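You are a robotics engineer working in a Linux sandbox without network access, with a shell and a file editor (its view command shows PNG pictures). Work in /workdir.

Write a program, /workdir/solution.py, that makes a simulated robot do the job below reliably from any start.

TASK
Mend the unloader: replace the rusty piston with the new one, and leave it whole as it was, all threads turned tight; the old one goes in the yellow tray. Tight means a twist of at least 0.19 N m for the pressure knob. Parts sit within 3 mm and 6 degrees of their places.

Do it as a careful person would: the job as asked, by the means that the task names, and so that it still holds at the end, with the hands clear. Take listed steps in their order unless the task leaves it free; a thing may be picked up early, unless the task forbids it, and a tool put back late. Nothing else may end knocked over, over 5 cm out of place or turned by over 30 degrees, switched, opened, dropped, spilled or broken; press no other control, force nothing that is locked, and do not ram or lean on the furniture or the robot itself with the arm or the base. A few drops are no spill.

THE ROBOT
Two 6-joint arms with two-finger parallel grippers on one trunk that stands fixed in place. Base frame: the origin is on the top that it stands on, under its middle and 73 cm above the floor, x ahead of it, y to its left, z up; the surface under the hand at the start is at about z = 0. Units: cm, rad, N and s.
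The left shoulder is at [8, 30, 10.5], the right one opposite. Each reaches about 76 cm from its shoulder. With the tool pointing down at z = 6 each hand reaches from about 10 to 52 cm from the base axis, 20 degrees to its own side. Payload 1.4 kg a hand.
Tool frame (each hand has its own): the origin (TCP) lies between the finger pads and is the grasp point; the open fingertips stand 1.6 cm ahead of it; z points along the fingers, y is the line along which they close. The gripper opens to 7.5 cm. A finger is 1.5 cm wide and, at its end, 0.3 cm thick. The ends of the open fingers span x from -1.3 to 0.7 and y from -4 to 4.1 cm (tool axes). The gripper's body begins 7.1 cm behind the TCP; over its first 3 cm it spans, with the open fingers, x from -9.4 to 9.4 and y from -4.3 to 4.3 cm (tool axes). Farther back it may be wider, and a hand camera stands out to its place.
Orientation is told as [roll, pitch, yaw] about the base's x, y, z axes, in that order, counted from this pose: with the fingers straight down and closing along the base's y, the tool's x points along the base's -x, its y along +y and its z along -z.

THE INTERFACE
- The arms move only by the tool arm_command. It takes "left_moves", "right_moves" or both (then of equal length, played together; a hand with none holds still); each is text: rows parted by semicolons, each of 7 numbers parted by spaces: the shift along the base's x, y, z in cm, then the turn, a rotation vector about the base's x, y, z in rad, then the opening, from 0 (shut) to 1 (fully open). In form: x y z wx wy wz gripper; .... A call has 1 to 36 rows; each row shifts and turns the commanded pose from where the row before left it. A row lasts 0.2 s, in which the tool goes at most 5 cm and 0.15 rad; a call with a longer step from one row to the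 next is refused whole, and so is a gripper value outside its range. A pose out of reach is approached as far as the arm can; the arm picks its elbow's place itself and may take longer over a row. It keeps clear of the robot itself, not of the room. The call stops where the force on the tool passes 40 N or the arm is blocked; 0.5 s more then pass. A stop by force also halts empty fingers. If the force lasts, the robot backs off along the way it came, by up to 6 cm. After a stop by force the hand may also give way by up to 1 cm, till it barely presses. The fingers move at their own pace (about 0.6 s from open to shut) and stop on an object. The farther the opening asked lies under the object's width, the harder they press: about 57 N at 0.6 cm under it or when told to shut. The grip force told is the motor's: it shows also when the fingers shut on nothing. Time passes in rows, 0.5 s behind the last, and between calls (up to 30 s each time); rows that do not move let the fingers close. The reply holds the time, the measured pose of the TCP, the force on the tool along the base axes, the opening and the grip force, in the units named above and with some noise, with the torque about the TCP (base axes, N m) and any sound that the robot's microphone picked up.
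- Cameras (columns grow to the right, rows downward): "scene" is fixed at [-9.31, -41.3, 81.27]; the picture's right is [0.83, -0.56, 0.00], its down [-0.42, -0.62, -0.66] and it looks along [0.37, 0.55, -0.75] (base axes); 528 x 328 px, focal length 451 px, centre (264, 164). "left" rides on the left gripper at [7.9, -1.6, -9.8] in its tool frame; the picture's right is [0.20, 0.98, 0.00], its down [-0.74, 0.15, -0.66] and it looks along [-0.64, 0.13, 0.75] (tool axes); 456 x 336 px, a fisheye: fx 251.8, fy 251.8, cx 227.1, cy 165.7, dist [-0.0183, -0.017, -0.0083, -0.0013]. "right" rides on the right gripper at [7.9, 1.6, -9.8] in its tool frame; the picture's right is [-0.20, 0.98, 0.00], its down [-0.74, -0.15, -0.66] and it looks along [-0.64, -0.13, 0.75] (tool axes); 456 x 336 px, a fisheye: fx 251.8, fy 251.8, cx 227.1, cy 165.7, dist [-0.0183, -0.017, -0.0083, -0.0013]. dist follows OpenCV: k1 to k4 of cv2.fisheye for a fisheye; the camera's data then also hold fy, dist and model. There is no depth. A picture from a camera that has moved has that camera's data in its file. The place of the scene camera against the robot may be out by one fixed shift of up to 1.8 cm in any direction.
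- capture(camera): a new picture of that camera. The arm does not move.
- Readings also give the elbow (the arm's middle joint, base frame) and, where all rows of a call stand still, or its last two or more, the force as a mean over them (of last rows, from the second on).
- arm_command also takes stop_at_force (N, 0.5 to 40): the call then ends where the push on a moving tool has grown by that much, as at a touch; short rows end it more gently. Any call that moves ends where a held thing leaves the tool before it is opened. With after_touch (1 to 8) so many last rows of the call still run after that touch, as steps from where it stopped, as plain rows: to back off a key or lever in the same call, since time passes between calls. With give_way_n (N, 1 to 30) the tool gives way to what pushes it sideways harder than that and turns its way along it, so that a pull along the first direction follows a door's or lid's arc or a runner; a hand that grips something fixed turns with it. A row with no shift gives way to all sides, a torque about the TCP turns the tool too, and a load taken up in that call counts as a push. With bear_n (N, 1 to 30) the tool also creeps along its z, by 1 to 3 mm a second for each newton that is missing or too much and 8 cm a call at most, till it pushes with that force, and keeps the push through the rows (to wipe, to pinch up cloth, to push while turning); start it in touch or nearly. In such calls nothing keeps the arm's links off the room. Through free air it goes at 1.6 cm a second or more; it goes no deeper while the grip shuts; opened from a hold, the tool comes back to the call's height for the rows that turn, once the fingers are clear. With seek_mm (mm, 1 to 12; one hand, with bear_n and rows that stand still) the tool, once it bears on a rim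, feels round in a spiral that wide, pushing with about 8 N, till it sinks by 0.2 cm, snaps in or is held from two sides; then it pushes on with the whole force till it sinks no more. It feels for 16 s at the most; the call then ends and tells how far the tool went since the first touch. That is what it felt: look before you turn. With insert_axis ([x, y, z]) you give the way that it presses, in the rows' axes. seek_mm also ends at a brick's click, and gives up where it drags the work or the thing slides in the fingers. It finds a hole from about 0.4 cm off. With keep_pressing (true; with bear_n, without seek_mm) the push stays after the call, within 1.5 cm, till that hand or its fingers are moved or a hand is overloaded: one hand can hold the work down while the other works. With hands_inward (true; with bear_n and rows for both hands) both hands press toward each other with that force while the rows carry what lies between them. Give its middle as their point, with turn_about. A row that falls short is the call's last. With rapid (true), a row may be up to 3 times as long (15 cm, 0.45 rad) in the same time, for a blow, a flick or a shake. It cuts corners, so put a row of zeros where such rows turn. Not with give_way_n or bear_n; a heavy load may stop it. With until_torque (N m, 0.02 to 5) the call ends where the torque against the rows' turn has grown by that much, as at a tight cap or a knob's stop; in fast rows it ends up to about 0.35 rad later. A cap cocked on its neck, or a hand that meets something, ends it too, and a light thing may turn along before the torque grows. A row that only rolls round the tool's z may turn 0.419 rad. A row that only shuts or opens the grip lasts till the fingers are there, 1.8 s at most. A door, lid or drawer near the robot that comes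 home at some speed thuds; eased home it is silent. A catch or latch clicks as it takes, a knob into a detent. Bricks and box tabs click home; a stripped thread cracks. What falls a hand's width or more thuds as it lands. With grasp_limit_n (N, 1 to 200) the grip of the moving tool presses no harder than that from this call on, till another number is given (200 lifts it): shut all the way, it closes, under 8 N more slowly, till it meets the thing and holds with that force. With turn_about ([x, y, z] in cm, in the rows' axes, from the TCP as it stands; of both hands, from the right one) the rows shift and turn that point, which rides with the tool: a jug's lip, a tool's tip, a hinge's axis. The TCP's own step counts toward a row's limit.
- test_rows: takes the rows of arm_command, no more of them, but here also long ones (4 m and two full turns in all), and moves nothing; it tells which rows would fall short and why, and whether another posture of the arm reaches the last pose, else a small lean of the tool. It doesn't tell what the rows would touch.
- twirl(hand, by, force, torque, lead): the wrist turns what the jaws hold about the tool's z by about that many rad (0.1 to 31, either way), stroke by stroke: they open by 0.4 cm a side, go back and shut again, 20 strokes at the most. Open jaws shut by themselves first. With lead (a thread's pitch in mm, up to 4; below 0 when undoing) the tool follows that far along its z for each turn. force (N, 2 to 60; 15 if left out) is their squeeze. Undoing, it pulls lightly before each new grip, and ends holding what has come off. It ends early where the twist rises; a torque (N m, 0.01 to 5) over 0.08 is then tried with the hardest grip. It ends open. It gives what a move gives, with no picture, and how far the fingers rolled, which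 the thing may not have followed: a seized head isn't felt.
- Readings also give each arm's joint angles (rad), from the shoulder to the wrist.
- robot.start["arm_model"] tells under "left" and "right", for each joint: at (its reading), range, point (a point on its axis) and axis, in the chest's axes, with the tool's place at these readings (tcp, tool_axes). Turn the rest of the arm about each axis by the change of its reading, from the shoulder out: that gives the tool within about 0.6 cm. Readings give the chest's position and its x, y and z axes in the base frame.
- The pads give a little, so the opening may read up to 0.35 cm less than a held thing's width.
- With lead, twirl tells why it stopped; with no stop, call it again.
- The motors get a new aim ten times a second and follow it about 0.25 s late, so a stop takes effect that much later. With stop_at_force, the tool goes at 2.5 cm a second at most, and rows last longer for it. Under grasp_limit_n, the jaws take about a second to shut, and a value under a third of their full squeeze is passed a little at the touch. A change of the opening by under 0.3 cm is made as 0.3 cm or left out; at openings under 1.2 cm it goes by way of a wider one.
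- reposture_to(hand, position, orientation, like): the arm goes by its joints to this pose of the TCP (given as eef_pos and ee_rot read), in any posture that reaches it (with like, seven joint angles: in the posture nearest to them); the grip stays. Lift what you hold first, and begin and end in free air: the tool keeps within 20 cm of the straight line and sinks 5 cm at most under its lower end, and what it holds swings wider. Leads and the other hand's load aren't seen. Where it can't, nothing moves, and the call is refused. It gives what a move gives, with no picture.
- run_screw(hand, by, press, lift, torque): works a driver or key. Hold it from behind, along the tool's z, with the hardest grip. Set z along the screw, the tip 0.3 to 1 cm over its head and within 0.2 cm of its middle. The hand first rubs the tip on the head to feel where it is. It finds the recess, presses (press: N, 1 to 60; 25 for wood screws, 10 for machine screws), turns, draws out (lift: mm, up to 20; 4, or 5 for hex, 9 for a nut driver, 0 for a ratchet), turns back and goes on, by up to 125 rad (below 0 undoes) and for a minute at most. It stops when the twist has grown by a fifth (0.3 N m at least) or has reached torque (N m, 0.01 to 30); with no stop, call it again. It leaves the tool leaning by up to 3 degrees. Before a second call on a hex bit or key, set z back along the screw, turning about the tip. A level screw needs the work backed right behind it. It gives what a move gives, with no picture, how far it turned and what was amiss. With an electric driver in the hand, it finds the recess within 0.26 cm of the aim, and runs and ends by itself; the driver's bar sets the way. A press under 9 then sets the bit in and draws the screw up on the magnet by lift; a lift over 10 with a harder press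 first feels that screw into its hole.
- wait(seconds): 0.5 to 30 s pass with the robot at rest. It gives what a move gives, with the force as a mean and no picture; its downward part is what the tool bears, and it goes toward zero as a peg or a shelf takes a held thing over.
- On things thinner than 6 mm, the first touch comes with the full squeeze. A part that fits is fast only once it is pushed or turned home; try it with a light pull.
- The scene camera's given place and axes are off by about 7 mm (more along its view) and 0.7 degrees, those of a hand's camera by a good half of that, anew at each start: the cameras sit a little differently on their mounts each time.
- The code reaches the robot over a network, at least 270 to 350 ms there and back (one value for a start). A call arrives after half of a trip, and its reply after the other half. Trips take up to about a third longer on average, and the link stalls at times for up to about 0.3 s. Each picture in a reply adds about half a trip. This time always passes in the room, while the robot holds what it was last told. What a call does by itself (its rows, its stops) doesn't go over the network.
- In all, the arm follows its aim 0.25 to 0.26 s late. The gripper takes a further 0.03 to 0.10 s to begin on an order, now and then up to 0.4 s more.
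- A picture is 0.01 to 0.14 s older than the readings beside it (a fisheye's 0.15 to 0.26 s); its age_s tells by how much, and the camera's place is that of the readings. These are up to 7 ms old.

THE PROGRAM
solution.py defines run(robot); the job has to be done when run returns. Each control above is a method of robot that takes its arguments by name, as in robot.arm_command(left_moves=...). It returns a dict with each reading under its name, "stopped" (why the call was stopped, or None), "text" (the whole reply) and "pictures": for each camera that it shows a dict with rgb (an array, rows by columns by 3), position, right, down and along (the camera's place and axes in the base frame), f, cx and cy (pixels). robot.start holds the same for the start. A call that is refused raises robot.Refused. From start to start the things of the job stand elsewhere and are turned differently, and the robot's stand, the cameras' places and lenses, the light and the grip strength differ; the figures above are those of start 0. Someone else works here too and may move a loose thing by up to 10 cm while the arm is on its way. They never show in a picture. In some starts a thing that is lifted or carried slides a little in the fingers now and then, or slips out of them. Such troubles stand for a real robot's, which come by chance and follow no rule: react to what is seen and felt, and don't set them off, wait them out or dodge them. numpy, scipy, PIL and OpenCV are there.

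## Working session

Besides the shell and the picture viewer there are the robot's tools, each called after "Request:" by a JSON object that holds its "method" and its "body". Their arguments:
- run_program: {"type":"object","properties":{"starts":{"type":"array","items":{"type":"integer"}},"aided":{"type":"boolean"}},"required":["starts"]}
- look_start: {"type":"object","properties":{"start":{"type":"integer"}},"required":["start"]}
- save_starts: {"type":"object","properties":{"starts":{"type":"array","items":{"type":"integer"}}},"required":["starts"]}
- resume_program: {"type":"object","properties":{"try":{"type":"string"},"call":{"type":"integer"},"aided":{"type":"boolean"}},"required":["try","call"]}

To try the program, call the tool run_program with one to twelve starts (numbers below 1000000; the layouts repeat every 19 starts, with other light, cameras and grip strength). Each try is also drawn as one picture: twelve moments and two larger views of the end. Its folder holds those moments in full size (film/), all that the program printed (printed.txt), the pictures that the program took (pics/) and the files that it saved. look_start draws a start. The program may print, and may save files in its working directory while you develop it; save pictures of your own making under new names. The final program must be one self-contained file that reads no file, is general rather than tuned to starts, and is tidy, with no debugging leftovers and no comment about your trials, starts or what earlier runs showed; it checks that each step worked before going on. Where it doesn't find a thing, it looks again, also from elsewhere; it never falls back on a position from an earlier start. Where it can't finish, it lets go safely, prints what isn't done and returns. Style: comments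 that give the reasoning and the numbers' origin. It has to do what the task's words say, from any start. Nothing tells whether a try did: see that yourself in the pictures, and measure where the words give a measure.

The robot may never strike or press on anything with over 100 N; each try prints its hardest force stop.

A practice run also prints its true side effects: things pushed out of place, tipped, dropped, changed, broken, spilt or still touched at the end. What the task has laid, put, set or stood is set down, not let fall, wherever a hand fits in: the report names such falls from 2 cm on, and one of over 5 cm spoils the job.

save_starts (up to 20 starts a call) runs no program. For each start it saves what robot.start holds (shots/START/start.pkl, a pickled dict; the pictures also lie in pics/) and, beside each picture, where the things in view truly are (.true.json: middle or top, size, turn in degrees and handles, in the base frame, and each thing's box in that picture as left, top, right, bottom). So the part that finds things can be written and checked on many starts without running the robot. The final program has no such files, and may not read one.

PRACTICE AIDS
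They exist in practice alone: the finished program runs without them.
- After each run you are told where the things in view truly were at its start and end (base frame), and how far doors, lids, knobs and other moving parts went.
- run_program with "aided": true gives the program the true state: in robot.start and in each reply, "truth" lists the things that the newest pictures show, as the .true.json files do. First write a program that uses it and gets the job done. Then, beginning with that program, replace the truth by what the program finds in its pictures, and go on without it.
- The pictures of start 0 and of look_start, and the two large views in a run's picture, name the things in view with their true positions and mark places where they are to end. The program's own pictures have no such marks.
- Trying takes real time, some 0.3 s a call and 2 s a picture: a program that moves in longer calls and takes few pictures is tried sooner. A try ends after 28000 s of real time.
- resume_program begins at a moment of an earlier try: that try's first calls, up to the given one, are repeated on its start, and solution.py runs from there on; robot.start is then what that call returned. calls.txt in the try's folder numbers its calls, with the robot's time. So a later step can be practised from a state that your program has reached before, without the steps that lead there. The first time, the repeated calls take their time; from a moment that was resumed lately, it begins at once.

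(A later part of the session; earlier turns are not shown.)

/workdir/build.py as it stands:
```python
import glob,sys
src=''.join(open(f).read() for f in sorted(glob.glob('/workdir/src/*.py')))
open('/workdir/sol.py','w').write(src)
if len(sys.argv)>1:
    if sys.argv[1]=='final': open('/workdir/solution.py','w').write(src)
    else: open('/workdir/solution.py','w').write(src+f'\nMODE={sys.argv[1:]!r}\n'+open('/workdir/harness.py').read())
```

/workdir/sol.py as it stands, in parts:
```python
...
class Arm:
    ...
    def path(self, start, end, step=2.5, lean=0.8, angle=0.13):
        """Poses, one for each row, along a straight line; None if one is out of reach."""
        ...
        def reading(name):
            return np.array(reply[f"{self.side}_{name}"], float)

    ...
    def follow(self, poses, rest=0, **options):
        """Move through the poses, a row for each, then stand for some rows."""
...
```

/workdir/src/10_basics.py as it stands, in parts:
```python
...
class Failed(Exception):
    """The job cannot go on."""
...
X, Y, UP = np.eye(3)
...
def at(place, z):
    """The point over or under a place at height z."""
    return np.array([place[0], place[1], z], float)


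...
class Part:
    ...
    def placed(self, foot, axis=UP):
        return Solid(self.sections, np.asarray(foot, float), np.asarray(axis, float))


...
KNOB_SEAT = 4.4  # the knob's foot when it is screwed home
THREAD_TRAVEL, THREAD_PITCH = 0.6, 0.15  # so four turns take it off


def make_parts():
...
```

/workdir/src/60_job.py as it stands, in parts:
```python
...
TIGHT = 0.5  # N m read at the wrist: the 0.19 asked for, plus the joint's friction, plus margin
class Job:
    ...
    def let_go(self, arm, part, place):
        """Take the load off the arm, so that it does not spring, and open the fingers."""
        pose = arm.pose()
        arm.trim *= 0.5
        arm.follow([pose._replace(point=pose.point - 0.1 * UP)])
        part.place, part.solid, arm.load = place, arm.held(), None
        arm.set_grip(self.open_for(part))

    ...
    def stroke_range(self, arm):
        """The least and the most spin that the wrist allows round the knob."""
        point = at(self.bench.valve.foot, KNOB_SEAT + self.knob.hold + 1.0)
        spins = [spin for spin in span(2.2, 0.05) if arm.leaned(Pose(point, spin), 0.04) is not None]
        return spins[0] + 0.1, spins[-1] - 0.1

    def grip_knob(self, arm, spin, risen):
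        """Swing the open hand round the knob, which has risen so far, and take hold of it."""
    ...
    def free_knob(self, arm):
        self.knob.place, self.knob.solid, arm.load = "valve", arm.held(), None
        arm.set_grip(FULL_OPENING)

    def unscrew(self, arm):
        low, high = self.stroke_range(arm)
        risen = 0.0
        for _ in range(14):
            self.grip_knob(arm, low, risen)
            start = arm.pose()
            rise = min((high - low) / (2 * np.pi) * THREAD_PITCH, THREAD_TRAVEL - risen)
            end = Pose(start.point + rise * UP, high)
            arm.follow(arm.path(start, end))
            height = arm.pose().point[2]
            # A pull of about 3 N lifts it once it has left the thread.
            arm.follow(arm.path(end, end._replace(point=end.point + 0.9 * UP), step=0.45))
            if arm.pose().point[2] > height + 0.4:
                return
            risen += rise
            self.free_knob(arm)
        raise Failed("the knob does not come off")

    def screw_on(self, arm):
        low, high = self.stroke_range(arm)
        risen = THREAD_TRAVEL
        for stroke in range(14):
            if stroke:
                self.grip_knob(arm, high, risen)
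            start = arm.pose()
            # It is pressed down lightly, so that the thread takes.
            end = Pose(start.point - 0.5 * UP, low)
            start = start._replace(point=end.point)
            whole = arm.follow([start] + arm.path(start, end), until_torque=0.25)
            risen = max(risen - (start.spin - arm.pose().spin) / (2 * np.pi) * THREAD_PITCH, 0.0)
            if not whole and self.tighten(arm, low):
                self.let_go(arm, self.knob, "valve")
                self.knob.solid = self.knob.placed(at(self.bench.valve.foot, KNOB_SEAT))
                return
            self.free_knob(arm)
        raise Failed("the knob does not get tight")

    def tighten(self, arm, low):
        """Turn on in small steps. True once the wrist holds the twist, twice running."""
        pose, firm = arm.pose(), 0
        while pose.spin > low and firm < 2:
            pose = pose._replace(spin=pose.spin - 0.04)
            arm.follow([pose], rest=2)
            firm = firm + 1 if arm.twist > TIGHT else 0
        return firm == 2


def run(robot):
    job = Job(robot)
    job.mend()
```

View /workdir/runs/020_start0/film.png

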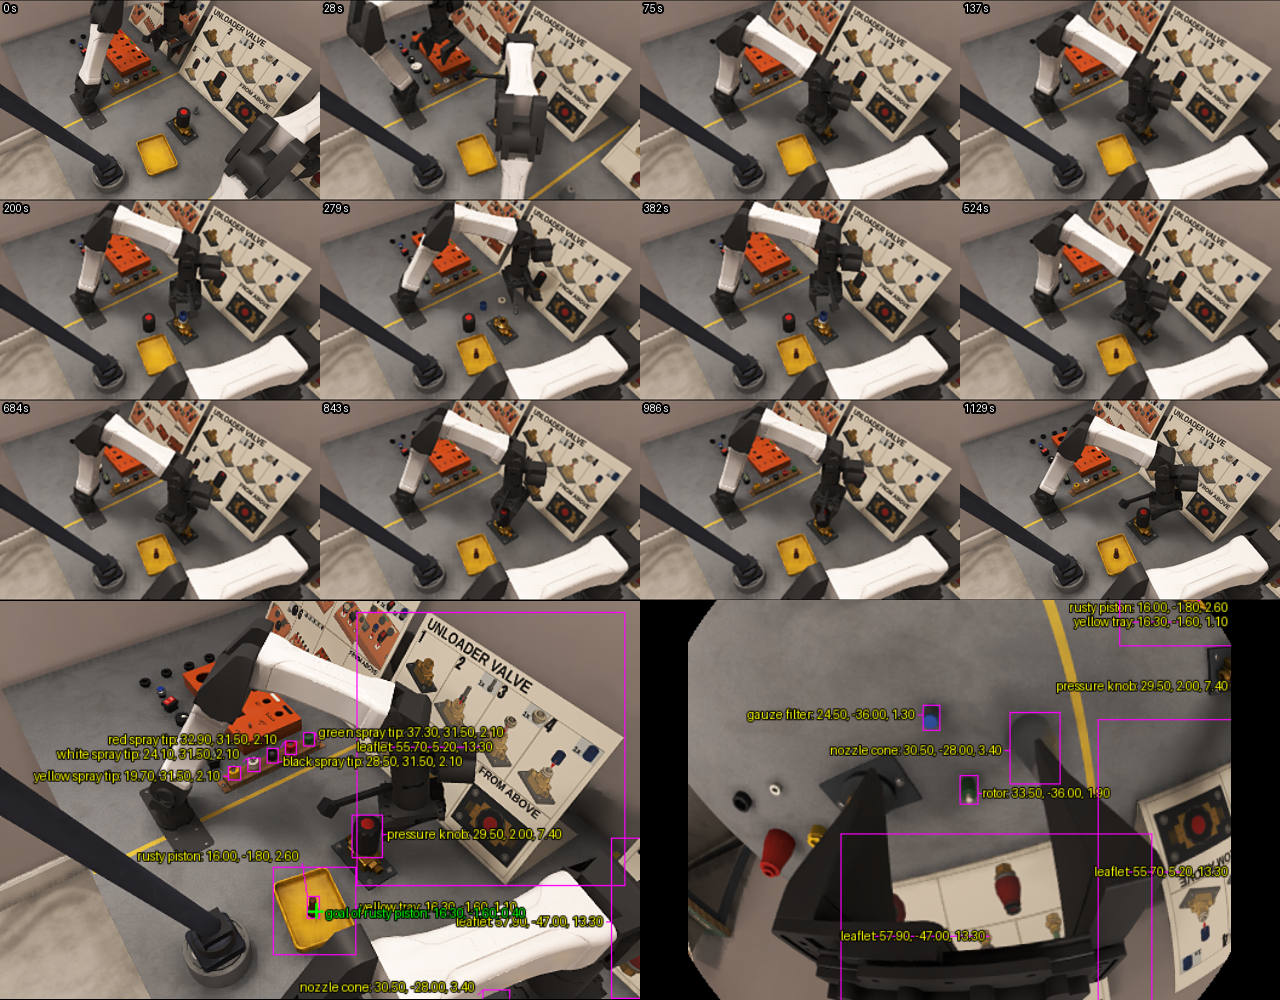

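```bash
cd /workdir && python - <<'E'
import pickle,numpy as np
for s in (0,1):
    L=pickle.load(open(f'runs/020_start{s}/log.pkl','rb'))['log']
    prev=None;tot=0;seq=[]
    for i,(n,kw,o) in enumerate(L):
        if n!='arm_command' or 'left_moves' not in kw: continue
        y=o['left_joint angles'][-1]; op=o['left_opening']
        if prev is not None and abs(op-4.4)<.15 and abs(prev[1]-4.4)<.15 and abs(o['left_eef_pos'][2]-7.5)<1.5 and i>31:
            tot+=y-prev[0]
        if prev is not None and op>7 and abs(prev[1]-4.4)<.15: seq.append((i,round(tot,2)))
        prev=(y,op)
    print(s,seq,tot)
E
grep '#49[3-9] \|#50[0-1] ' runs/020_start1/out.txt | cut -c1-120; grep '#3[1-9] \|#4[0-2] \|#6[4-9] \|#7[01] ' runs/020_start0/out.txt | cut -c1-120
```

```text
0 [(38, 3.76), (43, 7.52), (49, 11.28), (54, 15.04), (59, 18.81), (64, 22.57), (339, 22.96), (441, 19.17), (446, 15.4), (531, 11.59), (635, 7.78), (739, 3.97), (744, 0.28)] 0.2829999999999657
1 [(36, 3.77), (41, 7.53), (47, 11.31), (52, 15.1), (57, 18.88), (62, 22.66), (76, 26.44), (263, 22.74), (267, 18.91), (271, 15.08), (378, 11.18), (383, 7.34), (488, 3.47), (498, 2.35)] 2.345999999999997
   #493 t792.1 l n33 [34.26, 1.14, 7.67] [-0.068, -0.019, 0.124] F[1.5, -1.4, 0.6] Tz-0.01 op4.4 !! stopped in row 11 (l
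> tighten left #493 t792.1
   #494 t793.6 l n3 [34.24, 1.13, 7.65] [-0.065, -0.014, 0.108] F[-1.6, 1.2, -0.9] Tz0.29 op4.4  
   #495 t795.0 l n3 [34.24, 1.13, 7.65] [-0.063, -0.012, 0.103] F[-2.5, 2.0, 0.7] Tz0.66 op4.4  
   #496 t796.4 l n3 [34.25, 1.12, 7.65] [-0.059, -0.007, 0.085] F[-1.8, 1.4, 0.1] Tz0.85 op4.4  
   #497 t797.4 l n1 [34.24, 1.13, 7.64] [-0.059, -0.005, 0.091] F[-0.1, 0.7, -0.1] Tz0.08 op4.4  
   #498 t798.7 l n1 [34.25, 1.15, 7.64] [-0.059, -0.007, 0.088] F[-0.2, 0.0, 1.4] Tz0.03 op7.01  
   #500 t801.3 l n6 [34.1, 1.03, 13.55] [-0.067, -0.021, 0.075] F[3.6, -3.9, 2.2] Tz0.05 op7.01  
> rest left #501 t801.3
> unscrew left #31 t68.6
   #32 t71.4 l n7 [29.76, 1.11, 7.49] [0.0, 0.015, -2.871] F[2.4, -2.6, 0.9] Tz0.04 op7.0  
   #33 t72.4 l n1 [29.9, 1.46, 7.03] [-0.004, 0.014, -2.873] F[0.6, -4.0, 0.7] Tz0.02 op7.0  
   #34 t73.4 l n1 [29.84, 1.33, 7.11] [0.002, 0.012, -2.873] F[-0.3, 0.2, -0.4] Tz0.0 op7.0  
   #35 t75.1 l n1 [29.83, 1.27, 7.22] [0.009, 0.014, -2.874] F[2.3, -2.9, 1.6] Tz-0.01 op4.4  
   #36 t82.2 l n31 [29.33, 1.74, 7.05] [-0.007, -0.005, 1.108] F[-2.2, -0.4, -0.7] Tz-0.06 op4.4  
   #37 t83.6 l n3 [29.24, 1.83, 7.06] [-0.002, -0.007, 1.112] F[-3.6, 2.4, -6.7] Tz-0.04 op4.4  
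   #38 t84.8 l n1 [29.29, 1.88, 7.55] [-0.007, -0.007, 1.117] F[-0.8, 1.7, -1.9] Tz-0.03 op7.5  
   #39 t88.4 l n14 [29.91, 1.31, 7.41] [0.009, 0.017, -2.864] F[1.4, -1.7, -0.6] Tz0.04 op7.5  
   #40 t90.1 l n1 [29.96, 1.33, 7.42] [0.009, 0.014, -2.869] F[-0.2, 0.8, 1.2] Tz0.02 op4.42  
   #41 t97.1 l n31 [29.22, 1.58, 7.23] [-0.005, 0.0, 1.11] F[-2.5, -0.1, 0.1] Tz-0.01 op4.42  
   #42 t98.5 l n3 [29.22, 1.66, 7.28] [0.0, -0.003, 1.112] F[-3.4, 1.3, -5.9] Tz-0.01 op4.42  
   #64 t161.1 l n1 [29.17, 1.83, 8.33] [-0.001, -0.009, 1.121] F[-1.8, 1.3, -1.3] Tz-0.01 op7.5  
   #65 t164.8 l n14 [30.08, 1.49, 7.97] [-0.002, 0.018, -2.868] F[1.1, -2.2, 0.8] Tz0.04 op7.5  
   #66 t165.9 l n1 [29.76, 1.39, 7.86] [0.006, 0.016, -2.875] F[1.2, 0.0, 0.5] Tz0.01 op7.5  
   #67 t167.6 l n1 [29.74, 1.23, 7.88] [0.009, 0.015, -2.876] F[0.6, -0.5, 0.0] Tz0.01 op4.42  
   #68 t174.6 l n31 [29.33, 1.8, 7.67] [-0.007, 0.0, 1.117] F[1.5, -2.7, 1.5] Tz0.01 op4.42  
   #69 t176.0 l n3 [29.12, 1.87, 8.39] [-0.002, -0.003, 1.115] F[-0.1, -0.1, -0.5] Tz0.01 op4.42  
   #70 t178.8 l n10 [29.08, 1.98, 13.12] [-0.004, -0.004, 1.119] F[-1.3, 0.4, 0.0] Tz0.0 op4.42  
  HELD knob #71 true-believed (tool axes) [-0.37 -0.11 -0.18] tilt 0 believed 0.5
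> park left knob #71 t178.8
```

```bash
cd /workdir && python - <<'E'
s=open('src/60_job.py').read()
a=s.index("    def screw_on(self, arm):"); b=s.index("def run(robot):")
s=s[:a]+'''    def screw_on(self, arm):
        low, high = self.stroke_range(arm)
        turned = 0.0
        for stroke in range(12):
            if stroke:
                self.grip_knob(arm, high, max(THREAD_TRAVEL - turned / (2 * np.pi) * THREAD_PITCH, 0.0))
            start = arm.pose()
            # It is pressed down lightly, so that the thread takes.
            pose, firm = start._replace(point=start.point - 0.5 * UP), 0
            while pose.spin > low and firm < 2:
                # The wrist twists by 9 N m a rad, and the knob stiffens over its last 0.17 rad.
                # So near the thread's end the steps are shorter than that, and shorter still in it.
                free = THREAD_TURN - 1.0 - turned - (start.spin - pose.spin)
                step = 0.025 if arm.twist > 0.17 else max(free, 0.13)
                end = pose._replace(spin=max(pose.spin - step, low))
                arm.follow([pose] + arm.path(pose, end, angle=0.25), rapid=True)
                pose, firm = end, firm + 1 if arm.twist > TIGHT else 0
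            turned += start.spin - arm.pose().spin
            if firm == 2:
                print("turned", turned)
                self.let_go(arm, self.knob, "valve")
                self.knob.solid = self.knob.placed(at(self.bench.valve.foot, KNOB_SEAT))
                return
            self.free_knob(arm)
        raise Failed("the knob does not get tight")


'''+s[b:]
s=s.replace("            arm.follow(arm.path(start, end))\n            height","            arm.follow(arm.path(start, end, angle=0.25), rapid=True)\n            height")
open('src/60_job.py','w').write(s)
s=open('src/10_basics.py').read()
s=s.replace("THREAD_TRAVEL, THREAD_PITCH = 0.6, 0.15  # so four turns take it off\n","THREAD_TRAVEL, THREAD_PITCH = 0.6, 0.15\nTHREAD_TURN = 2 * np.pi * THREAD_TRAVEL / THREAD_PITCH  # four turns\n")
open('src/10_basics.py','w').write(s)
E
python build.py stub && python -c "import solution"
```

```text
(no output)
```

Request:
{"method": "run_program", "body": {"starts": [2,3,5,6,7,8,9,10,11,12,13,14], "aided": true}}

```text
start 2: the program ran to its end; ended at 524 s after 313 calls; force stops 0; side effects: none; picture: runs/021_start2/film.png
truly, at the start (base frame, cm): new piston middle [19.6, 20.4, 2.2], turned 55.0 degrees; pressure knob middle [34.5, 7.0, 7.4], turned -90.0 degrees; scrap top [24.4, -5.8, 0.4], turned -85.0 degrees; rotor middle [38.5, -31.0, 1.9], turned -90.0 degrees; red spray tip middle [37.9, 36.5, 2.1], turned -90.0 degrees; green spray tip middle [42.3, 36.5, 2.1], turned -90.0 degrees; nozzle cone middle [35.5, -23.0, 3.4], turned -90.0 degrees; black spray tip middle [33.5, 36.5, 2.1], turned -90.0 degrees; gauze filter middle [29.5, -31.0, 1.3], turned -90.0 degrees; white spray tip middle [29.1, 36.5,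 2.1], turned -90.0 degrees; nozzle inlet body middle [35.5, -42.0, 2.2], turned -90.0 degrees; yellow spray tip middle [24.7, 36.5, 2.1], turned -90.0 degrees; hour meter middle [23.5, 44.0, 1.3], turned -102.0 degrees; leaflet middle [62.9, -42.0, 13.3], turned -90.0 degrees; control panel middle [37.0, 56.5, 2.3], turned -90.0 degrees; leaflet middle [57.5, 6.8, 13.3], turned -86.0 degrees
truly, at the end (base frame, cm): pressure knob middle [34.5, 7.0, 7.4], turned 77.0 degrees; rusty piston middle [24.5, -5.7, 2.6], turned -113.0 degrees; scrap top [24.4, -5.8, 0.4], turned -85.0 degrees; yellow spray tip middle [24.7, 36.5, 2.1], turned -90.0 degrees; white spray tip middle [29.1, 36.5, 2.1], turned -90.0 degrees; gauze filter middle [29.5, -31.0, 1.3], turned -90.0 degrees; black spray tip middle [33.5, 36.5, 2.1], turned -90.0 degrees; hour meter middle [23.5, 44.0, 1.3], turned -102.0 degrees; nozzle cone middle [35.5, -23.0, 3.4], turned -90.0 degrees; red spray tip middle [37.9, 36.5, 2.1], turned -90.0 degrees; rotor middle [38.5, -31.0, 1.9], turned -90.0 degrees; nozzle inlet body middle [35.5, -42.0, 2.2], turned -90.0 degrees; pressure gauge middle [23.3, 52.0, 1.4], turned -65.0 degrees; green spray tip middle [42.3, 36.5, 2.1], turned -90.0 degrees; soap knob middle [23.8, 58.9, 0.9], turned -130.0 degrees; control panel middle [37.0, 56.5, 2.3], turned -90.0 degrees
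['turned 25.0573420826845', 'END', 'cpu 10 t 524.2 calls 313']

start 3: the program ran to its end; ended at 510 s after 308 calls; force stops 0; side effects: none; picture: runs/021_start3/film.png
truly, at the start (base frame, cm): new piston middle [29.6, -9.5, 2.2], turned 134.0 degrees; pressure knob middle [34.5, 2.0, 7.4], turned -90.0 degrees; scrap top [19.3, 7.3, 0.4], turned 152.0 degrees; red spray tip middle [37.9, 31.5, 2.1], turned -90.0 degrees; green spray tip middle [42.3, 31.5, 2.1], turned -90.0 degrees; black spray tip middle [33.5, 31.5, 2.1], turned -90.0 degrees; nozzle cone middle [35.5, -28.0, 3.4], turned -90.0 degrees; rotor middle [38.5, -36.0, 1.9], turned -90.0 degrees; white spray tip middle [29.1, 31.5, 2.1], turned -90.0 degrees; gauze filter middle [29.5, -36.0, 1.3], turned -90.0 degrees; yellow spray tip middle [24.7, 31.5, 2.1], turned -90.0 degrees; hour meter middle [23.5, 39.0, 1.3], turned -102.0 degrees; nozzle inlet body middle [35.5, -47.0, 2.2], turned -90.0 degrees; control panel middle [37.0, 51.5, 2.3], turned -90.0 degrees; pressure gauge middle [23.3, 47.0, 1.4], turned -65.0 degrees; leaflet middle [52.3, 7.2, 13.3], turned -90.0 degrees
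truly, at the end (base frame, cm): pressure knob middle [34.5, 2.0, 7.4], turned 91.0 degrees; rusty piston middle [18.9, 6.8, 2.6], turned -107.0 degrees; scrap top [19.3, 7.3, 0.4], turned 152.0 degrees; yellow spray tip middle [24.7, 31.5, 2.1], turned -90.0 degrees; white spray tip middle [29.1, 31.5, 2.1], turned -90.0 degrees; hour meter middle [23.5, 39.0, 1.3], turned -102.0 degrees; black spray tip middle [33.5, 31.5, 2.1], turned -90.0 degrees; gauze filter middle [29.5, -36.0, 1.3], turned -90.0 degrees; red spray tip middle [37.9, 31.5, 2.1], turned -90.0 degrees; pressure gauge middle [23.3, 47.0, 1.4], turned -65.0 degrees; nozzle cone middle [35.5, -28.0, 3.4], turned -90.0 degrees; green spray tip middle [42.3, 31.5, 2.1], turned -90.0 degrees; rotor middle [38.5, -36.0, 1.9], turned -90.0 degrees; nozzle inlet body middle [35.5, -47.0, 2.2], turned -90.0 degrees; soap knob middle [23.8, 53.9, 0.9], turned -130.0 degrees; control panel middle [37.0, 51.5, 2.3], turned -90.0 degrees
['turned 25.155181588784252', 'END', 'cpu 10 t 510.1 calls 308']

start 5: the program ran to its end; ended at 34 s after 16 calls; force stops 0; side effects: none; picture: runs/021_start5/film.png
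truly, at the start (base frame, cm): new piston middle [23.0, 24.1, 2.2], turned -2.0 degrees; pressure knob middle [19.5, 12.0, 7.4], turned -90.0 degrees; scrap top [17.2, -4.7, 0.4], turned -97.0 degrees; green spray tip middle [27.3, 41.5, 2.1], turned -90.0 degrees; leaflet middle [47.9, -37.0, 13.3], turned -90.0 degrees; red spray tip middle [22.9, 41.5, 2.1], turned -90.0 degrees; rotor middle [23.5, -26.0, 1.9], turned -90.0 degrees; leaflet middle [38.5, 13.0, 13.3], turned -91.0 degrees; black spray tip middle [18.5, 41.5, 2.1], turned -90.0 degrees; nozzle cone middle [20.5, -18.0, 3.4], turned -90.0 degrees; white spray tip middle [14.1, 41.5, 2.1], turned -90.0 degrees; nozzle inlet body middle [20.5, -37.0, 2.2], turned -90.0 degrees; yellow tray middle [17.2, -4.7, 1.1], turned -97.0 degrees; hour meter middle [8.5, 49.0, 1.3], turned -102.0 degrees; control panel middle [22.0, 61.5, 2.3], turned -90.0 degrees; leaflet middle [47.9, 61.5, 13.3], turned -90.0 degrees
truly, at the end (base frame, cm): new piston middle [23.0, 24.1, 2.2], turned -2.0 degrees; pressure knob middle [19.5, 12.0, 7.4], turned -90.0 degrees; scrap top [17.2, -4.7, 0.4], turned -97.0 degrees; red spray tip middle [22.9, 41.5, 2.1], turned -90.0 degrees; black spray tip middle [18.5, 41.5, 2.1], turned -90.0 degrees; green spray tip middle [27.3, 41.5, 2.1], turned -90.0 degrees; white spray tip middle [14.1, 41.5, 2.1], turned -90.0 degrees; yellow tray middle [17.2, -4.7, 1.1], turned -97.0 degrees; hour meter middle [8.5, 49.0, 1.3], turned -102.0 degrees; leaflet middle [38.5, 13.0, 13.3], turned -91.0 degrees; nozzle cone middle [20.5, -18.0, 3.4], turned -90.0 degrees; pressure gauge middle [8.3, 57.0, 1.4], turned -65.0 degrees; control panel middle [22.0, 61.5, 2.3], turned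 -90.0 degrees; soap knob middle [8.8, 63.9, 0.9], turned -130.0 degrees; gauze filter middle [14.5, -26.0, 1.3], turned -90.0 degrees; rotor middle [23.5, -26.0, 1.9], turned -90.0 degrees
['<run_path>.Failed: the right hand has no clear way to [ 21. -33.  16.]', '', 'cpu 4 t 33.6 calls 16']

start 6: the program ran to its end; ended at 598 s after 362 calls; force stops 0; side effects: none; picture: runs/021_start6/film.png
truly, at the start (base frame, cm): new piston middle [19.8, 8.7, 2.2], turned 161.0 degrees; pressure knob middle [29.5, -3.0, 7.4], turned -90.0 degrees; scrap top [15.1, -5.1, 0.4], turned -130.0 degrees; green spray tip middle [37.3, 26.5, 2.1], turned -90.0 degrees; red spray tip middle [32.9, 26.5, 2.1], turned -90.0 degrees; nozzle cone middle [30.5, -33.0, 3.4], turned -90.0 degrees; black spray tip middle [28.5, 26.5, 2.1], turned -90.0 degrees; rotor middle [33.5, -41.0, 1.9], turned -90.0 degrees; white spray tip middle [24.1, 26.5, 2.1], turned -90.0 degrees; control panel middle [32.0, 46.5, 2.3], turned -90.0 degrees; gauze filter middle [24.5, -41.0, 1.3], turned -90.0 degrees; yellow spray tip middle [19.7, 26.5, 2.1], turned -90.0 degrees; hour meter middle [18.5, 34.0, 1.3], turned -102.0 degrees; leaflet middle [57.9, 46.5, 13.3], turned -90.0 degrees; nozzle inlet body middle [30.5, -52.0, 2.2], turned -90.0 degrees; pressure gauge middle [18.3, 42.0, 1.4], turned -65.0 degrees
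truly, at the end (base frame, cm): new piston middle [29.5, -3.0, 5.2], turned 141.0 degrees; pressure knob middle [29.5, -3.0, 7.4], turned 98.0 degrees; rusty piston middle [14.7, -6.0, 2.6], turned -70.0 degrees; scrap top [15.1, -5.1, 0.4], turned -130.0 degrees; yellow spray tip middle [19.7, 26.5, 2.1], turned -90.0 degrees; hour meter middle [18.5, 34.0, 1.3], turned -102.0 degrees; white spray tip middle [24.1, 26.5, 2.1], turned -90.0 degrees; black spray tip middle [28.5, 26.5, 2.1], turned -90.0 degrees; gauze filter middle [24.5, -41.0, 1.3], turned -90.0 degrees; nozzle cone middle [30.5, -33.0, 3.4], turned -90.0 degrees; pressure gauge middle [18.3, 42.0, 1.4], turned -65.0 degrees; red spray tip middle [32.9, 26.5, 2.1], turned -90.0 degrees; rotor middle [33.5, -41.0, 1.9], turned -90.0 degrees; green spray tip middle [37.3, 26.5, 2.1], turned -90.0 degrees; control panel middle [32.0, 46.5, 2.3], turned -90.0 degrees; nozzle inlet body middle [30.5, -52.0, 2.2], turned -90.0 degrees
['turned 25.120000624918326', 'END', 'cpu 10 t 597.6 calls 362']

start 7: the program ran to its end; ended at 488 s after 299 calls; force stops 0; side effects: none; picture: runs/021_start7/film.png
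truly, at the start (base frame, cm): new piston middle [28.5, 26.9, 2.2], turned -143.0 degrees; pressure knob middle [29.5, 12.0, 7.4], turned -90.0 degrees; scrap top [38.0, 17.6, 0.4], turned 14.0 degrees; rotor middle [33.5, -26.0, 1.9], turned -90.0 degrees; green spray tip middle [37.3, 41.5, 2.1], turned -90.0 degrees; nozzle inlet body middle [30.5, -37.0, 2.2], turned -90.0 degrees; red spray tip middle [32.9, 41.5, 2.1], turned -90.0 degrees; yellow tray middle [38.0, 17.6, 1.1], turned 14.0 degrees; nozzle cone middle [30.5, -18.0, 3.4], turned -90.0 degrees; black spray tip middle [28.5, 41.5, 2.1], turned -90.0 degrees; gauze filter middle [24.5, -26.0, 1.3], turned -90.0 degrees; leaflet middle [57.9, -37.0, 13.3], turned -90.0 degrees; white spray tip middle [24.1, 41.5, 2.1], turned -90.0 degrees; leaflet middle [56.2, 14.5, 13.3], turned -90.0 degrees; yellow spray tip middle [19.7, 41.5, 2.1], turned -90.0 degrees; hour meter middle [18.5, 49.0, 1.3], turned -102.0 degrees
truly, at the end (base frame, cm): pressure knob middle [29.5, 12.0, 7.4], turned 66.0 degrees; rusty piston middle [38.5, 17.3, 2.6], turned -74.0 degrees; scrap top [38.0, 17.6, 0.4], turned 14.0 degrees; yellow spray tip middle [19.7, 41.5, 2.1], turned -90.0 degrees; white spray tip middle [24.1, 41.5, 2.1], turned -90.0 degrees; gauze filter middle [24.5, -26.0, 1.3], turned -90.0 degrees; black spray tip middle [28.5, 41.5, 2.1], turned -90.0 degrees; nozzle inlet body middle [30.5, -37.0, 2.2], turned -90.0 degrees; red spray tip middle [32.9, 41.5, 2.1], turned -90.0 degrees; hour meter middle [18.5, 49.0, 1.3], turned -102.0 degrees; nozzle cone middle [30.5, -18.0, 3.4], turned -90.0 degrees; green spray tip middle [37.3, 41.5, 2.1], turned -90.0 degrees; pressure gauge middle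 [18.3, 57.0, 1.4], turned -65.0 degrees; yellow tray middle [38.0, 17.6, 1.1], turned 14.0 degrees; control panel middle [32.0, 61.5, 2.3], turned -90.0 degrees; soap knob middle [18.8, 63.9, 0.9], turned -130.0 degrees
['turned 25.090319852635297', 'END', 'cpu 10 t 487.4 calls 299']

start 8: the program ran to its end; ended at 558 s after 369 calls; force stops 0; side effects: none; picture: runs/021_start8/film.png
truly, at the start (base frame, cm): new piston middle [37.0, -9.5, 2.2], turned 72.0 degrees; pressure knob middle [29.5, -3.0, 7.4], turned -90.0 degrees; scrap top [20.1, -16.1, 0.4], turned -68.0 degrees; green spray tip middle [37.3, 26.5, 2.1], turned -90.0 degrees; red spray tip middle [32.9, 26.5, 2.1], turned -90.0 degrees; nozzle cone middle [30.5, -33.0, 3.4], turned -90.0 degrees; black spray tip middle [28.5, 26.5, 2.1], turned -90.0 degrees; rotor middle [33.5, -41.0, 1.9], turned -90.0 degrees; white spray tip middle [24.1, 26.5, 2.1], turned -90.0 degrees; control panel middle [32.0, 46.5, 2.3], turned -90.0 degrees; gauze filter middle [24.5, -41.0, 1.3], turned -90.0 degrees; leaflet middle [57.9, 46.5, 13.3], turned -90.0 degrees; nozzle inlet body middle [30.5, -52.0, 2.2], turned -90.0 degrees; yellow tray middle [20.1, -16.1, 1.1], turned -68.0 degrees; pressure gauge middle [18.3, 42.0, 1.4], turned -65.0 degrees; leaflet middle [57.9, -52.0, 13.3], turned -90.0 degrees
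truly, at the end (base frame, cm): new piston middle [29.5, -3.0, 5.2], turned 88.0 degrees; pressure knob middle [29.5, -3.0, 7.4], turned 94.0 degrees; rusty piston middle [19.7, -16.3, 2.6], turned -95.0 degrees; scrap top [20.1, -16.1, 0.4], turned -68.0 degrees; white spray tip middle [24.1, 26.5, 2.1], turned -90.0 degrees; nozzle cone middle [30.5, -33.0, 3.4], turned -90.0 degrees; gauze filter middle [24.5, -41.0, 1.3], turned -90.0 degrees; black spray tip middle [28.5, 26.5, 2.1], turned -90.0 degrees; red spray tip middle [32.9, 26.5, 2.1], turned -90.0 degrees; rotor middle [33.5, -41.0, 1.9], turned -90.0 degrees; yellow tray middle [20.1, -16.1, 1.1], turned -68.0 degrees; control panel middle [32.0, 46.5, 2.3], turned -90.0 degrees; nozzle inlet body middle [30.5, -52.0, 2.2], turned -90.0 degrees; leaflet middle [57.9, -52.0, 13.3], turned -90.0 degrees; leaflet middle [57.9, 46.5, 13.3], turned -90.0 degrees; leaflet middle [51.1, -3.2, 13.3], turned -87.0 degrees
['turned 25.098488937264094', 'END', 'cpu 10 t 557.9 calls 369']

start 9: the program ran to its end; ended at 518 s after 302 calls; force stops 0; side effects: none; picture: runs/021_start9/film.png
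truly, at the start (base frame, cm): new piston middle [30.1, 21.5, 2.2], turned -157.0 degrees; pressure knob middle [29.5, 7.0, 7.4], turned -90.0 degrees; scrap top [19.4, -1.7, 0.4], turned -155.0 degrees; rotor middle [33.5, -31.0, 1.9], turned -90.0 degrees; black spray tip middle [28.5, 36.5, 2.1], turned -90.0 degrees; red spray tip middle [32.9, 36.5, 2.1], turned -90.0 degrees; white spray tip middle [24.1, 36.5, 2.1], turned -90.0 degrees; green spray tip middle [37.3, 36.5, 2.1], turned -90.0 degrees; nozzle cone middle [30.5, -23.0, 3.4], turned -90.0 degrees; yellow spray tip middle [19.7, 36.5, 2.1], turned -90.0 degrees; nozzle inlet body middle [30.5, -42.0, 2.2], turned -90.0 degrees; gauze filter middle [24.5, -31.0, 1.3], turned -90.0 degrees; leaflet middle [57.9, -42.0, 13.3], turned -90.0 degrees; hour meter middle [18.5, 44.0, 1.3], turned -102.0 degrees; pressure gauge middle [18.3, 52.0, 1.4], turned -65.0 degrees; control panel middle [32.0, 56.5, 2.3], turned -90.0 degrees
truly, at the end (base frame, cm): pressure knob middle [29.5, 7.0, 7.4], turned 66.0 degrees; rusty piston middle [19.2, -1.7, 2.6], turned -114.0 degrees; scrap top [19.4, -1.7, 0.4], turned -155.0 degrees; white spray tip middle [24.1, 36.5, 2.1], turned -90.0 degrees; yellow spray tip middle [19.7, 36.5, 2.1], turned -90.0 degrees; gauze filter middle [24.5, -31.0, 1.3], turned -90.0 degrees; black spray tip middle [28.5, 36.5, 2.1], turned -90.0 degrees; red spray tip middle [32.9, 36.5, 2.1], turned -90.0 degrees; nozzle cone middle [30.5, -23.0, 3.4], turned -90.0 degrees; rotor middle [33.5, -31.0, 1.9], turned -90.0 degrees; nozzle inlet body middle [30.5, -42.0, 2.2], turned -90.0 degrees; hour meter middle [18.5, 44.0, 1.3], turned -102.0 degrees; green spray tip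 middle [37.3, 36.5, 2.1], turned -90.0 degrees; control panel middle [32.0, 56.5, 2.3], turned -90.0 degrees; yellow tray middle [19.4, -1.7, 1.1], turned -155.0 degrees; leaflet middle [57.9, -42.0, 13.3], turned -90.0 degrees
['turned 25.172925302196525', 'END', 'cpu 10 t 517.4 calls 302']

start 10: the program ran to its end; ended at 256 s after 138 calls; force stops 0; side effects: none; picture: runs/021_start10/film.png
truly, at the start (base frame, cm): new piston middle [40.1, -10.4, 2.2], turned 129.0 degrees; pressure knob middle [34.5, 2.0, 7.4], turned -90.0 degrees; scrap top [20.7, 13.9, 0.4], turned 5.0 degrees; red spray tip middle [37.9, 31.5, 2.1], turned -90.0 degrees; green spray tip middle [42.3, 31.5, 2.1], turned -90.0 degrees; nozzle cone middle [35.5, -28.0, 3.4], turned -90.0 degrees; black spray tip middle [33.5, 31.5, 2.1], turned -90.0 degrees; rotor middle [38.5, -36.0, 1.9], turned -90.0 degrees; white spray tip middle [29.1, 31.5, 2.1], turned -90.0 degrees; gauze filter middle [29.5, -36.0, 1.3], turned -90.0 degrees; yellow spray tip middle [24.7, 31.5, 2.1], turned -90.0 degrees; nozzle inlet body middle [35.5, -47.0, 2.2], turned -90.0 degrees; hour meter middle [23.5, 39.0, 1.3], turned -102.0 degrees; control panel middle [37.0, 51.5, 2.3], turned -90.0 degrees; pressure gauge middle [23.3, 47.0, 1.4], turned -65.0 degrees; yellow tray middle [20.7, 13.9, 1.1], turned 5.0 degrees
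truly, at the end (base frame, cm): new piston middle [40.1, -10.4, 2.2], turned 129.0 degrees; piston guide middle [25.5, -5.3, 1.1], turned -107.0 degrees; blue spring middle [34.5, 13.7, 1.6], turned -75.0 degrees; pressure knob middle [24.1, 1.8, 3.0], turned -64.0 degrees; rusty piston middle [20.8, 13.9, 2.6], turned -92.0 degrees; scrap top [20.7, 13.9, 0.4], turned 5.0 degrees; yellow tray middle [20.7, 13.9, 1.1], turned 5.0 degrees; gauze filter middle [29.5, -36.0, 1.3], turned -90.0 degrees; yellow spray tip middle [24.7, 31.5, 2.1], turned -90.0 degrees; white spray tip middle [29.1, 31.5, 2.1], turned -90.0 degrees; nozzle cone middle [35.5, -28.0, 3.4], turned -90.0 degrees; black spray tip middle [33.5, 31.5, 2.1], turned -90.0 degrees; rotor middle [38.5, -36.0, 1.9], turned -90.0 degrees; nozzle inlet body middle [35.5, -47.0, 2.2], turned -90.0 degrees; red spray tip middle [37.9, 31.5, 2.1], turned -90.0 degrees; hour meter middle [23.5, 39.0, 1.3], turned -102.0 degrees
['<run_path>.Failed: the new piston is out of reach', '', 'cpu 8 t 255.4 calls 138']

start 11: the program ran to its end; ended at 525 s after 316 calls; force stops 0; side effects: none; picture: runs/021_start11/film.png
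truly, at the start (base frame, cm): new piston middle [10.4, 17.2, 2.2], turned -50.0 degrees; pressure knob middle [24.5, 12.0, 7.4], turned -90.0 degrees; scrap top [20.9, -4.9, 0.4], turned -92.0 degrees; leaflet middle [52.9, -37.0, 13.3], turned -90.0 degrees; rotor middle [28.5, -26.0, 1.9], turned -90.0 degrees; green spray tip middle [32.3, 41.5, 2.1], turned -90.0 degrees; red spray tip middle [27.9, 41.5, 2.1], turned -90.0 degrees; nozzle inlet body middle [25.5, -37.0, 2.2], turned -90.0 degrees; nozzle cone middle [25.5, -18.0, 3.4], turned -90.0 degrees; leaflet middle [48.7, 11.0, 13.3], turned -98.0 degrees; black spray tip middle [23.5, 41.5, 2.1], turned -90.0 degrees; white spray tip middle [19.1, 41.5, 2.1], turned -90.0 degrees; yellow tray middle [20.9, -4.9, 1.1], turned -92.0 degrees; leaflet middle [52.9, 61.5, 13.3], turned -90.0 degrees; control panel middle [27.0, 61.5, 2.3], turned -90.0 degrees
truly, at the end (base frame, cm): pressure knob middle [24.5, 12.0, 7.4], turned 123.0 degrees; rusty piston middle [20.8, -5.8, 2.6], turned -112.0 degrees; scrap top [20.9, -4.9, 0.4], turned -92.0 degrees; nozzle inlet body middle [25.5, -37.0, 2.2], turned -90.0 degrees; black spray tip middle [23.5, 41.5, 2.1], turned -90.0 degrees; white spray tip middle [19.1, 41.5, 2.1], turned -90.0 degrees; red spray tip middle [27.9, 41.5, 2.1], turned -90.0 degrees; gauze filter middle [19.5, -26.0, 1.3], turned -90.0 degrees; rotor middle [28.5, -26.0, 1.9], turned -90.0 degrees; yellow spray tip middle [14.7, 41.5, 2.1], turned -90.0 degrees; green spray tip middle [32.3, 41.5, 2.1], turned -90.0 degrees; nozzle cone middle [25.5, -18.0, 3.4], turned -90.0 degrees; hour meter middle [13.5, 49.0, 1.3], turned -102.0 degrees; pressure gauge middle [13.3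, 57.0, 1.4], turned -65.0 degrees; leaflet middle [52.9, -37.0, 13.3], turned -90.0 degrees; control panel middle [27.0, 61.5, 2.3], turned -90.0 degrees
['turned 25.151338661539455', 'END', 'cpu 10 t 525.3 calls 316']

start 12: the program ran to its end; ended at 557 s after 352 calls; force stops 0; side effects: none; picture: runs/021_start12/film.png
truly, at the start (base frame, cm): new piston middle [29.2, 4.3, 2.2], turned 32.0 degrees; pressure knob middle [34.5, 2.0, 7.4], turned -90.0 degrees; scrap top [26.9, -11.2, 0.4], turned -87.0 degrees; red spray tip middle [37.9, 31.5, 2.1], turned -90.0 degrees; green spray tip middle [42.3, 31.5, 2.1], turned -90.0 degrees; nozzle cone middle [35.5, -28.0, 3.4], turned -90.0 degrees; black spray tip middle [33.5, 31.5, 2.1], turned -90.0 degrees; rotor middle [38.5, -36.0, 1.9], turned -90.0 degrees; white spray tip middle [29.1, 31.5, 2.1], turned -90.0 degrees; gauze filter middle [29.5, -36.0, 1.3], turned -90.0 degrees; yellow spray tip middle [24.7, 31.5, 2.1], turned -90.0 degrees; nozzle inlet body middle [35.5, -47.0, 2.2], turned -90.0 degrees; hour meter middle [23.5, 39.0, 1.3], turned -102.0 degrees; control panel middle [37.0, 51.5, 2.3], turned -90.0 degrees; yellow tray middle [26.9, -11.2, 1.1], turned -87.0 degrees; pressure gauge middle [23.3, 47.0, 1.4], turned -65.0 degrees
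truly, at the end (base frame, cm): new piston middle [34.5, 2.0, 5.2], turned 25.0 degrees; pressure knob middle [34.5, 2.0, 7.4], turned 74.0 degrees; rusty piston middle [26.7, -11.4, 2.6], turned -98.0 degrees; scrap top [27.0, -11.2, 0.4], turned -87.0 degrees; gauze filter middle [29.5, -36.0, 1.3], turned -90.0 degrees; nozzle cone middle [35.5, -28.0, 3.4], turned -90.0 degrees; rotor middle [38.5, -36.0, 1.9], turned -90.0 degrees; nozzle inlet body middle [35.5, -47.0, 2.2], turned -90.0 degrees; yellow tray middle [27.0, -11.2, 1.1], turned -87.0 degrees; control panel middle [37.0, 51.5, 2.3], turned -90.0 degrees; leaflet middle [62.9, -47.0, 13.3], turned -90.0 degrees; leaflet middle [62.9, 51.5, 13.3], turned -90.0 degrees
['turned 25.117951745344527', 'END', 'cpu 10 t 556.8 calls 352']

start 13: the program ran to its end; ended at 593 s after 364 calls; force stops 0; side effects: none; picture: runs/021_start13/film.png
truly, at the start (base frame, cm): new piston middle [25.6, 7.2, 2.2], turned 10.0 degrees; pressure knob middle [29.5, -3.0, 7.4], turned -90.0 degrees; scrap top [26.5, -16.8, 0.4], turned -89.0 degrees; green spray tip middle [37.3, 26.5, 2.1], turned -90.0 degrees; red spray tip middle [32.9, 26.5, 2.1], turned -90.0 degrees; nozzle cone middle [30.5, -33.0, 3.4], turned -90.0 degrees; black spray tip middle [28.5, 26.5, 2.1], turned -90.0 degrees; rotor middle [33.5, -41.0, 1.9], turned -90.0 degrees; white spray tip middle [24.1, 26.5, 2.1], turned -90.0 degrees; control panel middle [32.0, 46.5, 2.3], turned -90.0 degrees; yellow tray middle [26.5, -16.8, 1.1], turned -89.0 degrees; gauze filter middle [24.5, -41.0, 1.3], turned -90.0 degrees; hour meter middle [18.5, 34.0, 1.3], turned -102.0 degrees; leaflet middle [57.9,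 46.5, 13.3], turned -90.0 degrees; nozzle inlet body middle [30.5, -52.0, 2.2], turned -90.0 degrees; pressure gauge middle [18.3, 42.0, 1.4], turned -65.0 degrees
truly, at the end (base frame, cm): new piston middle [29.5, -3.0, 5.2], turned -3.0 degrees; pressure knob middle [29.5, -3.0, 7.4], turned 76.0 degrees; rusty piston middle [27.0, -17.4, 2.6], turned -103.0 degrees; scrap top [26.5, -16.8, 0.4], turned -89.0 degrees; nozzle cone middle [30.5, -33.0, 3.4], turned -90.0 degrees; black spray tip middle [28.5, 26.5, 2.1], turned -90.0 degrees; gauze filter middle [24.5, -41.0, 1.3], turned -90.0 degrees; rotor middle [33.5, -41.0, 1.9], turned -90.0 degrees; yellow tray middle [26.5, -16.8, 1.1], turned -89.0 degrees; nozzle inlet body middle [30.5, -52.0, 2.2], turned -90.0 degrees; leaflet middle [57.9, 46.5, 13.3], turned -90.0 degrees; leaflet middle [57.9, -52.0, 13.3], turned -90.0 degrees
['turned 25.21747750341431', 'END', 'cpu 10 t 592.5 calls 364']

start 14: the program ran to its end; ended at 387 s after 240 calls; force stops 0; side effects: none; picture: runs/021_start14/film.png
truly, at the start (base frame, cm): new piston middle [29.7, 26.5, 2.2], turned -135.0 degrees; pressure knob middle [34.5, 12.0, 7.4], turned -90.0 degrees; scrap top [35.1, -5.6, 0.4], turned -123.0 degrees; rotor middle [38.5, -26.0, 1.9], turned -90.0 degrees; nozzle inlet body middle [35.5, -37.0, 2.2], turned -90.0 degrees; red spray tip middle [37.9, 41.5, 2.1], turned -90.0 degrees; green spray tip middle [42.3, 41.5, 2.1], turned -90.0 degrees; nozzle cone middle [35.5, -18.0, 3.4], turned -90.0 degrees; gauze filter middle [29.5, -26.0, 1.3], turned -90.0 degrees; black spray tip middle [33.5, 41.5, 2.1], turned -90.0 degrees; white spray tip middle [29.1,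 41.5, 2.1], turned -90.0 degrees; yellow spray tip middle [24.7, 41.5, 2.1], turned -90.0 degrees; leaflet middle [62.9, -37.0, 13.3], turned -90.0 degrees; leaflet middle [57.8, 9.6, 13.3], turned -98.0 degrees; yellow tray middle [35.1, -5.6, 1.1], turned -123.0 degrees; hour meter middle [23.5, 49.0, 1.3], turned -102.0 degrees
truly, at the end (base frame, cm): piston guide middle [34.5, 12.0, 5.9], turned -141.0 degrees; blue spring middle [34.4, 12.0, 8.1], turned -125.0 degrees; pressure knob middle [24.0, 12.1, 3.0], turned 69.0 degrees; rusty piston middle [35.7, -6.2, 2.6], turned -49.0 degrees; scrap top [35.1, -5.6, 0.4], turned -123.0 degrees; gauze filter middle [29.5, -26.0, 1.3], turned -90.0 degrees; nozzle inlet body middle [35.5, -37.0, 2.2], turned -90.0 degrees; yellow tray middle [35.1, -5.6, 1.1], turned -123.0 degrees; rotor middle [38.5, -26.0, 1.9], turned -90.0 degrees; nozzle cone middle [35.5, -18.0, 3.4], turned -90.0 degrees; yellow spray tip middle [24.7, 41.5, 2.1], turned -90.0 degrees; white spray tip middle [29.1, 41.5, 2.1], turned -90.0 degrees; black spray tip middle [33.5, 41.5, 2.1], turned -90.0 degrees; leaflet middle [57.8, 9.6, 13.3], turned -98.0 degrees; hour meter middle [23.5, 49.0, 1.3], turned -102.0 degrees; leaflet middle [62.9, -37.0, 13.3], turned -90.0 degrees
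['<run_path>.Lost: it slipped out of the fingers', '', 'cpu 9 t 387.2 calls 240']
```

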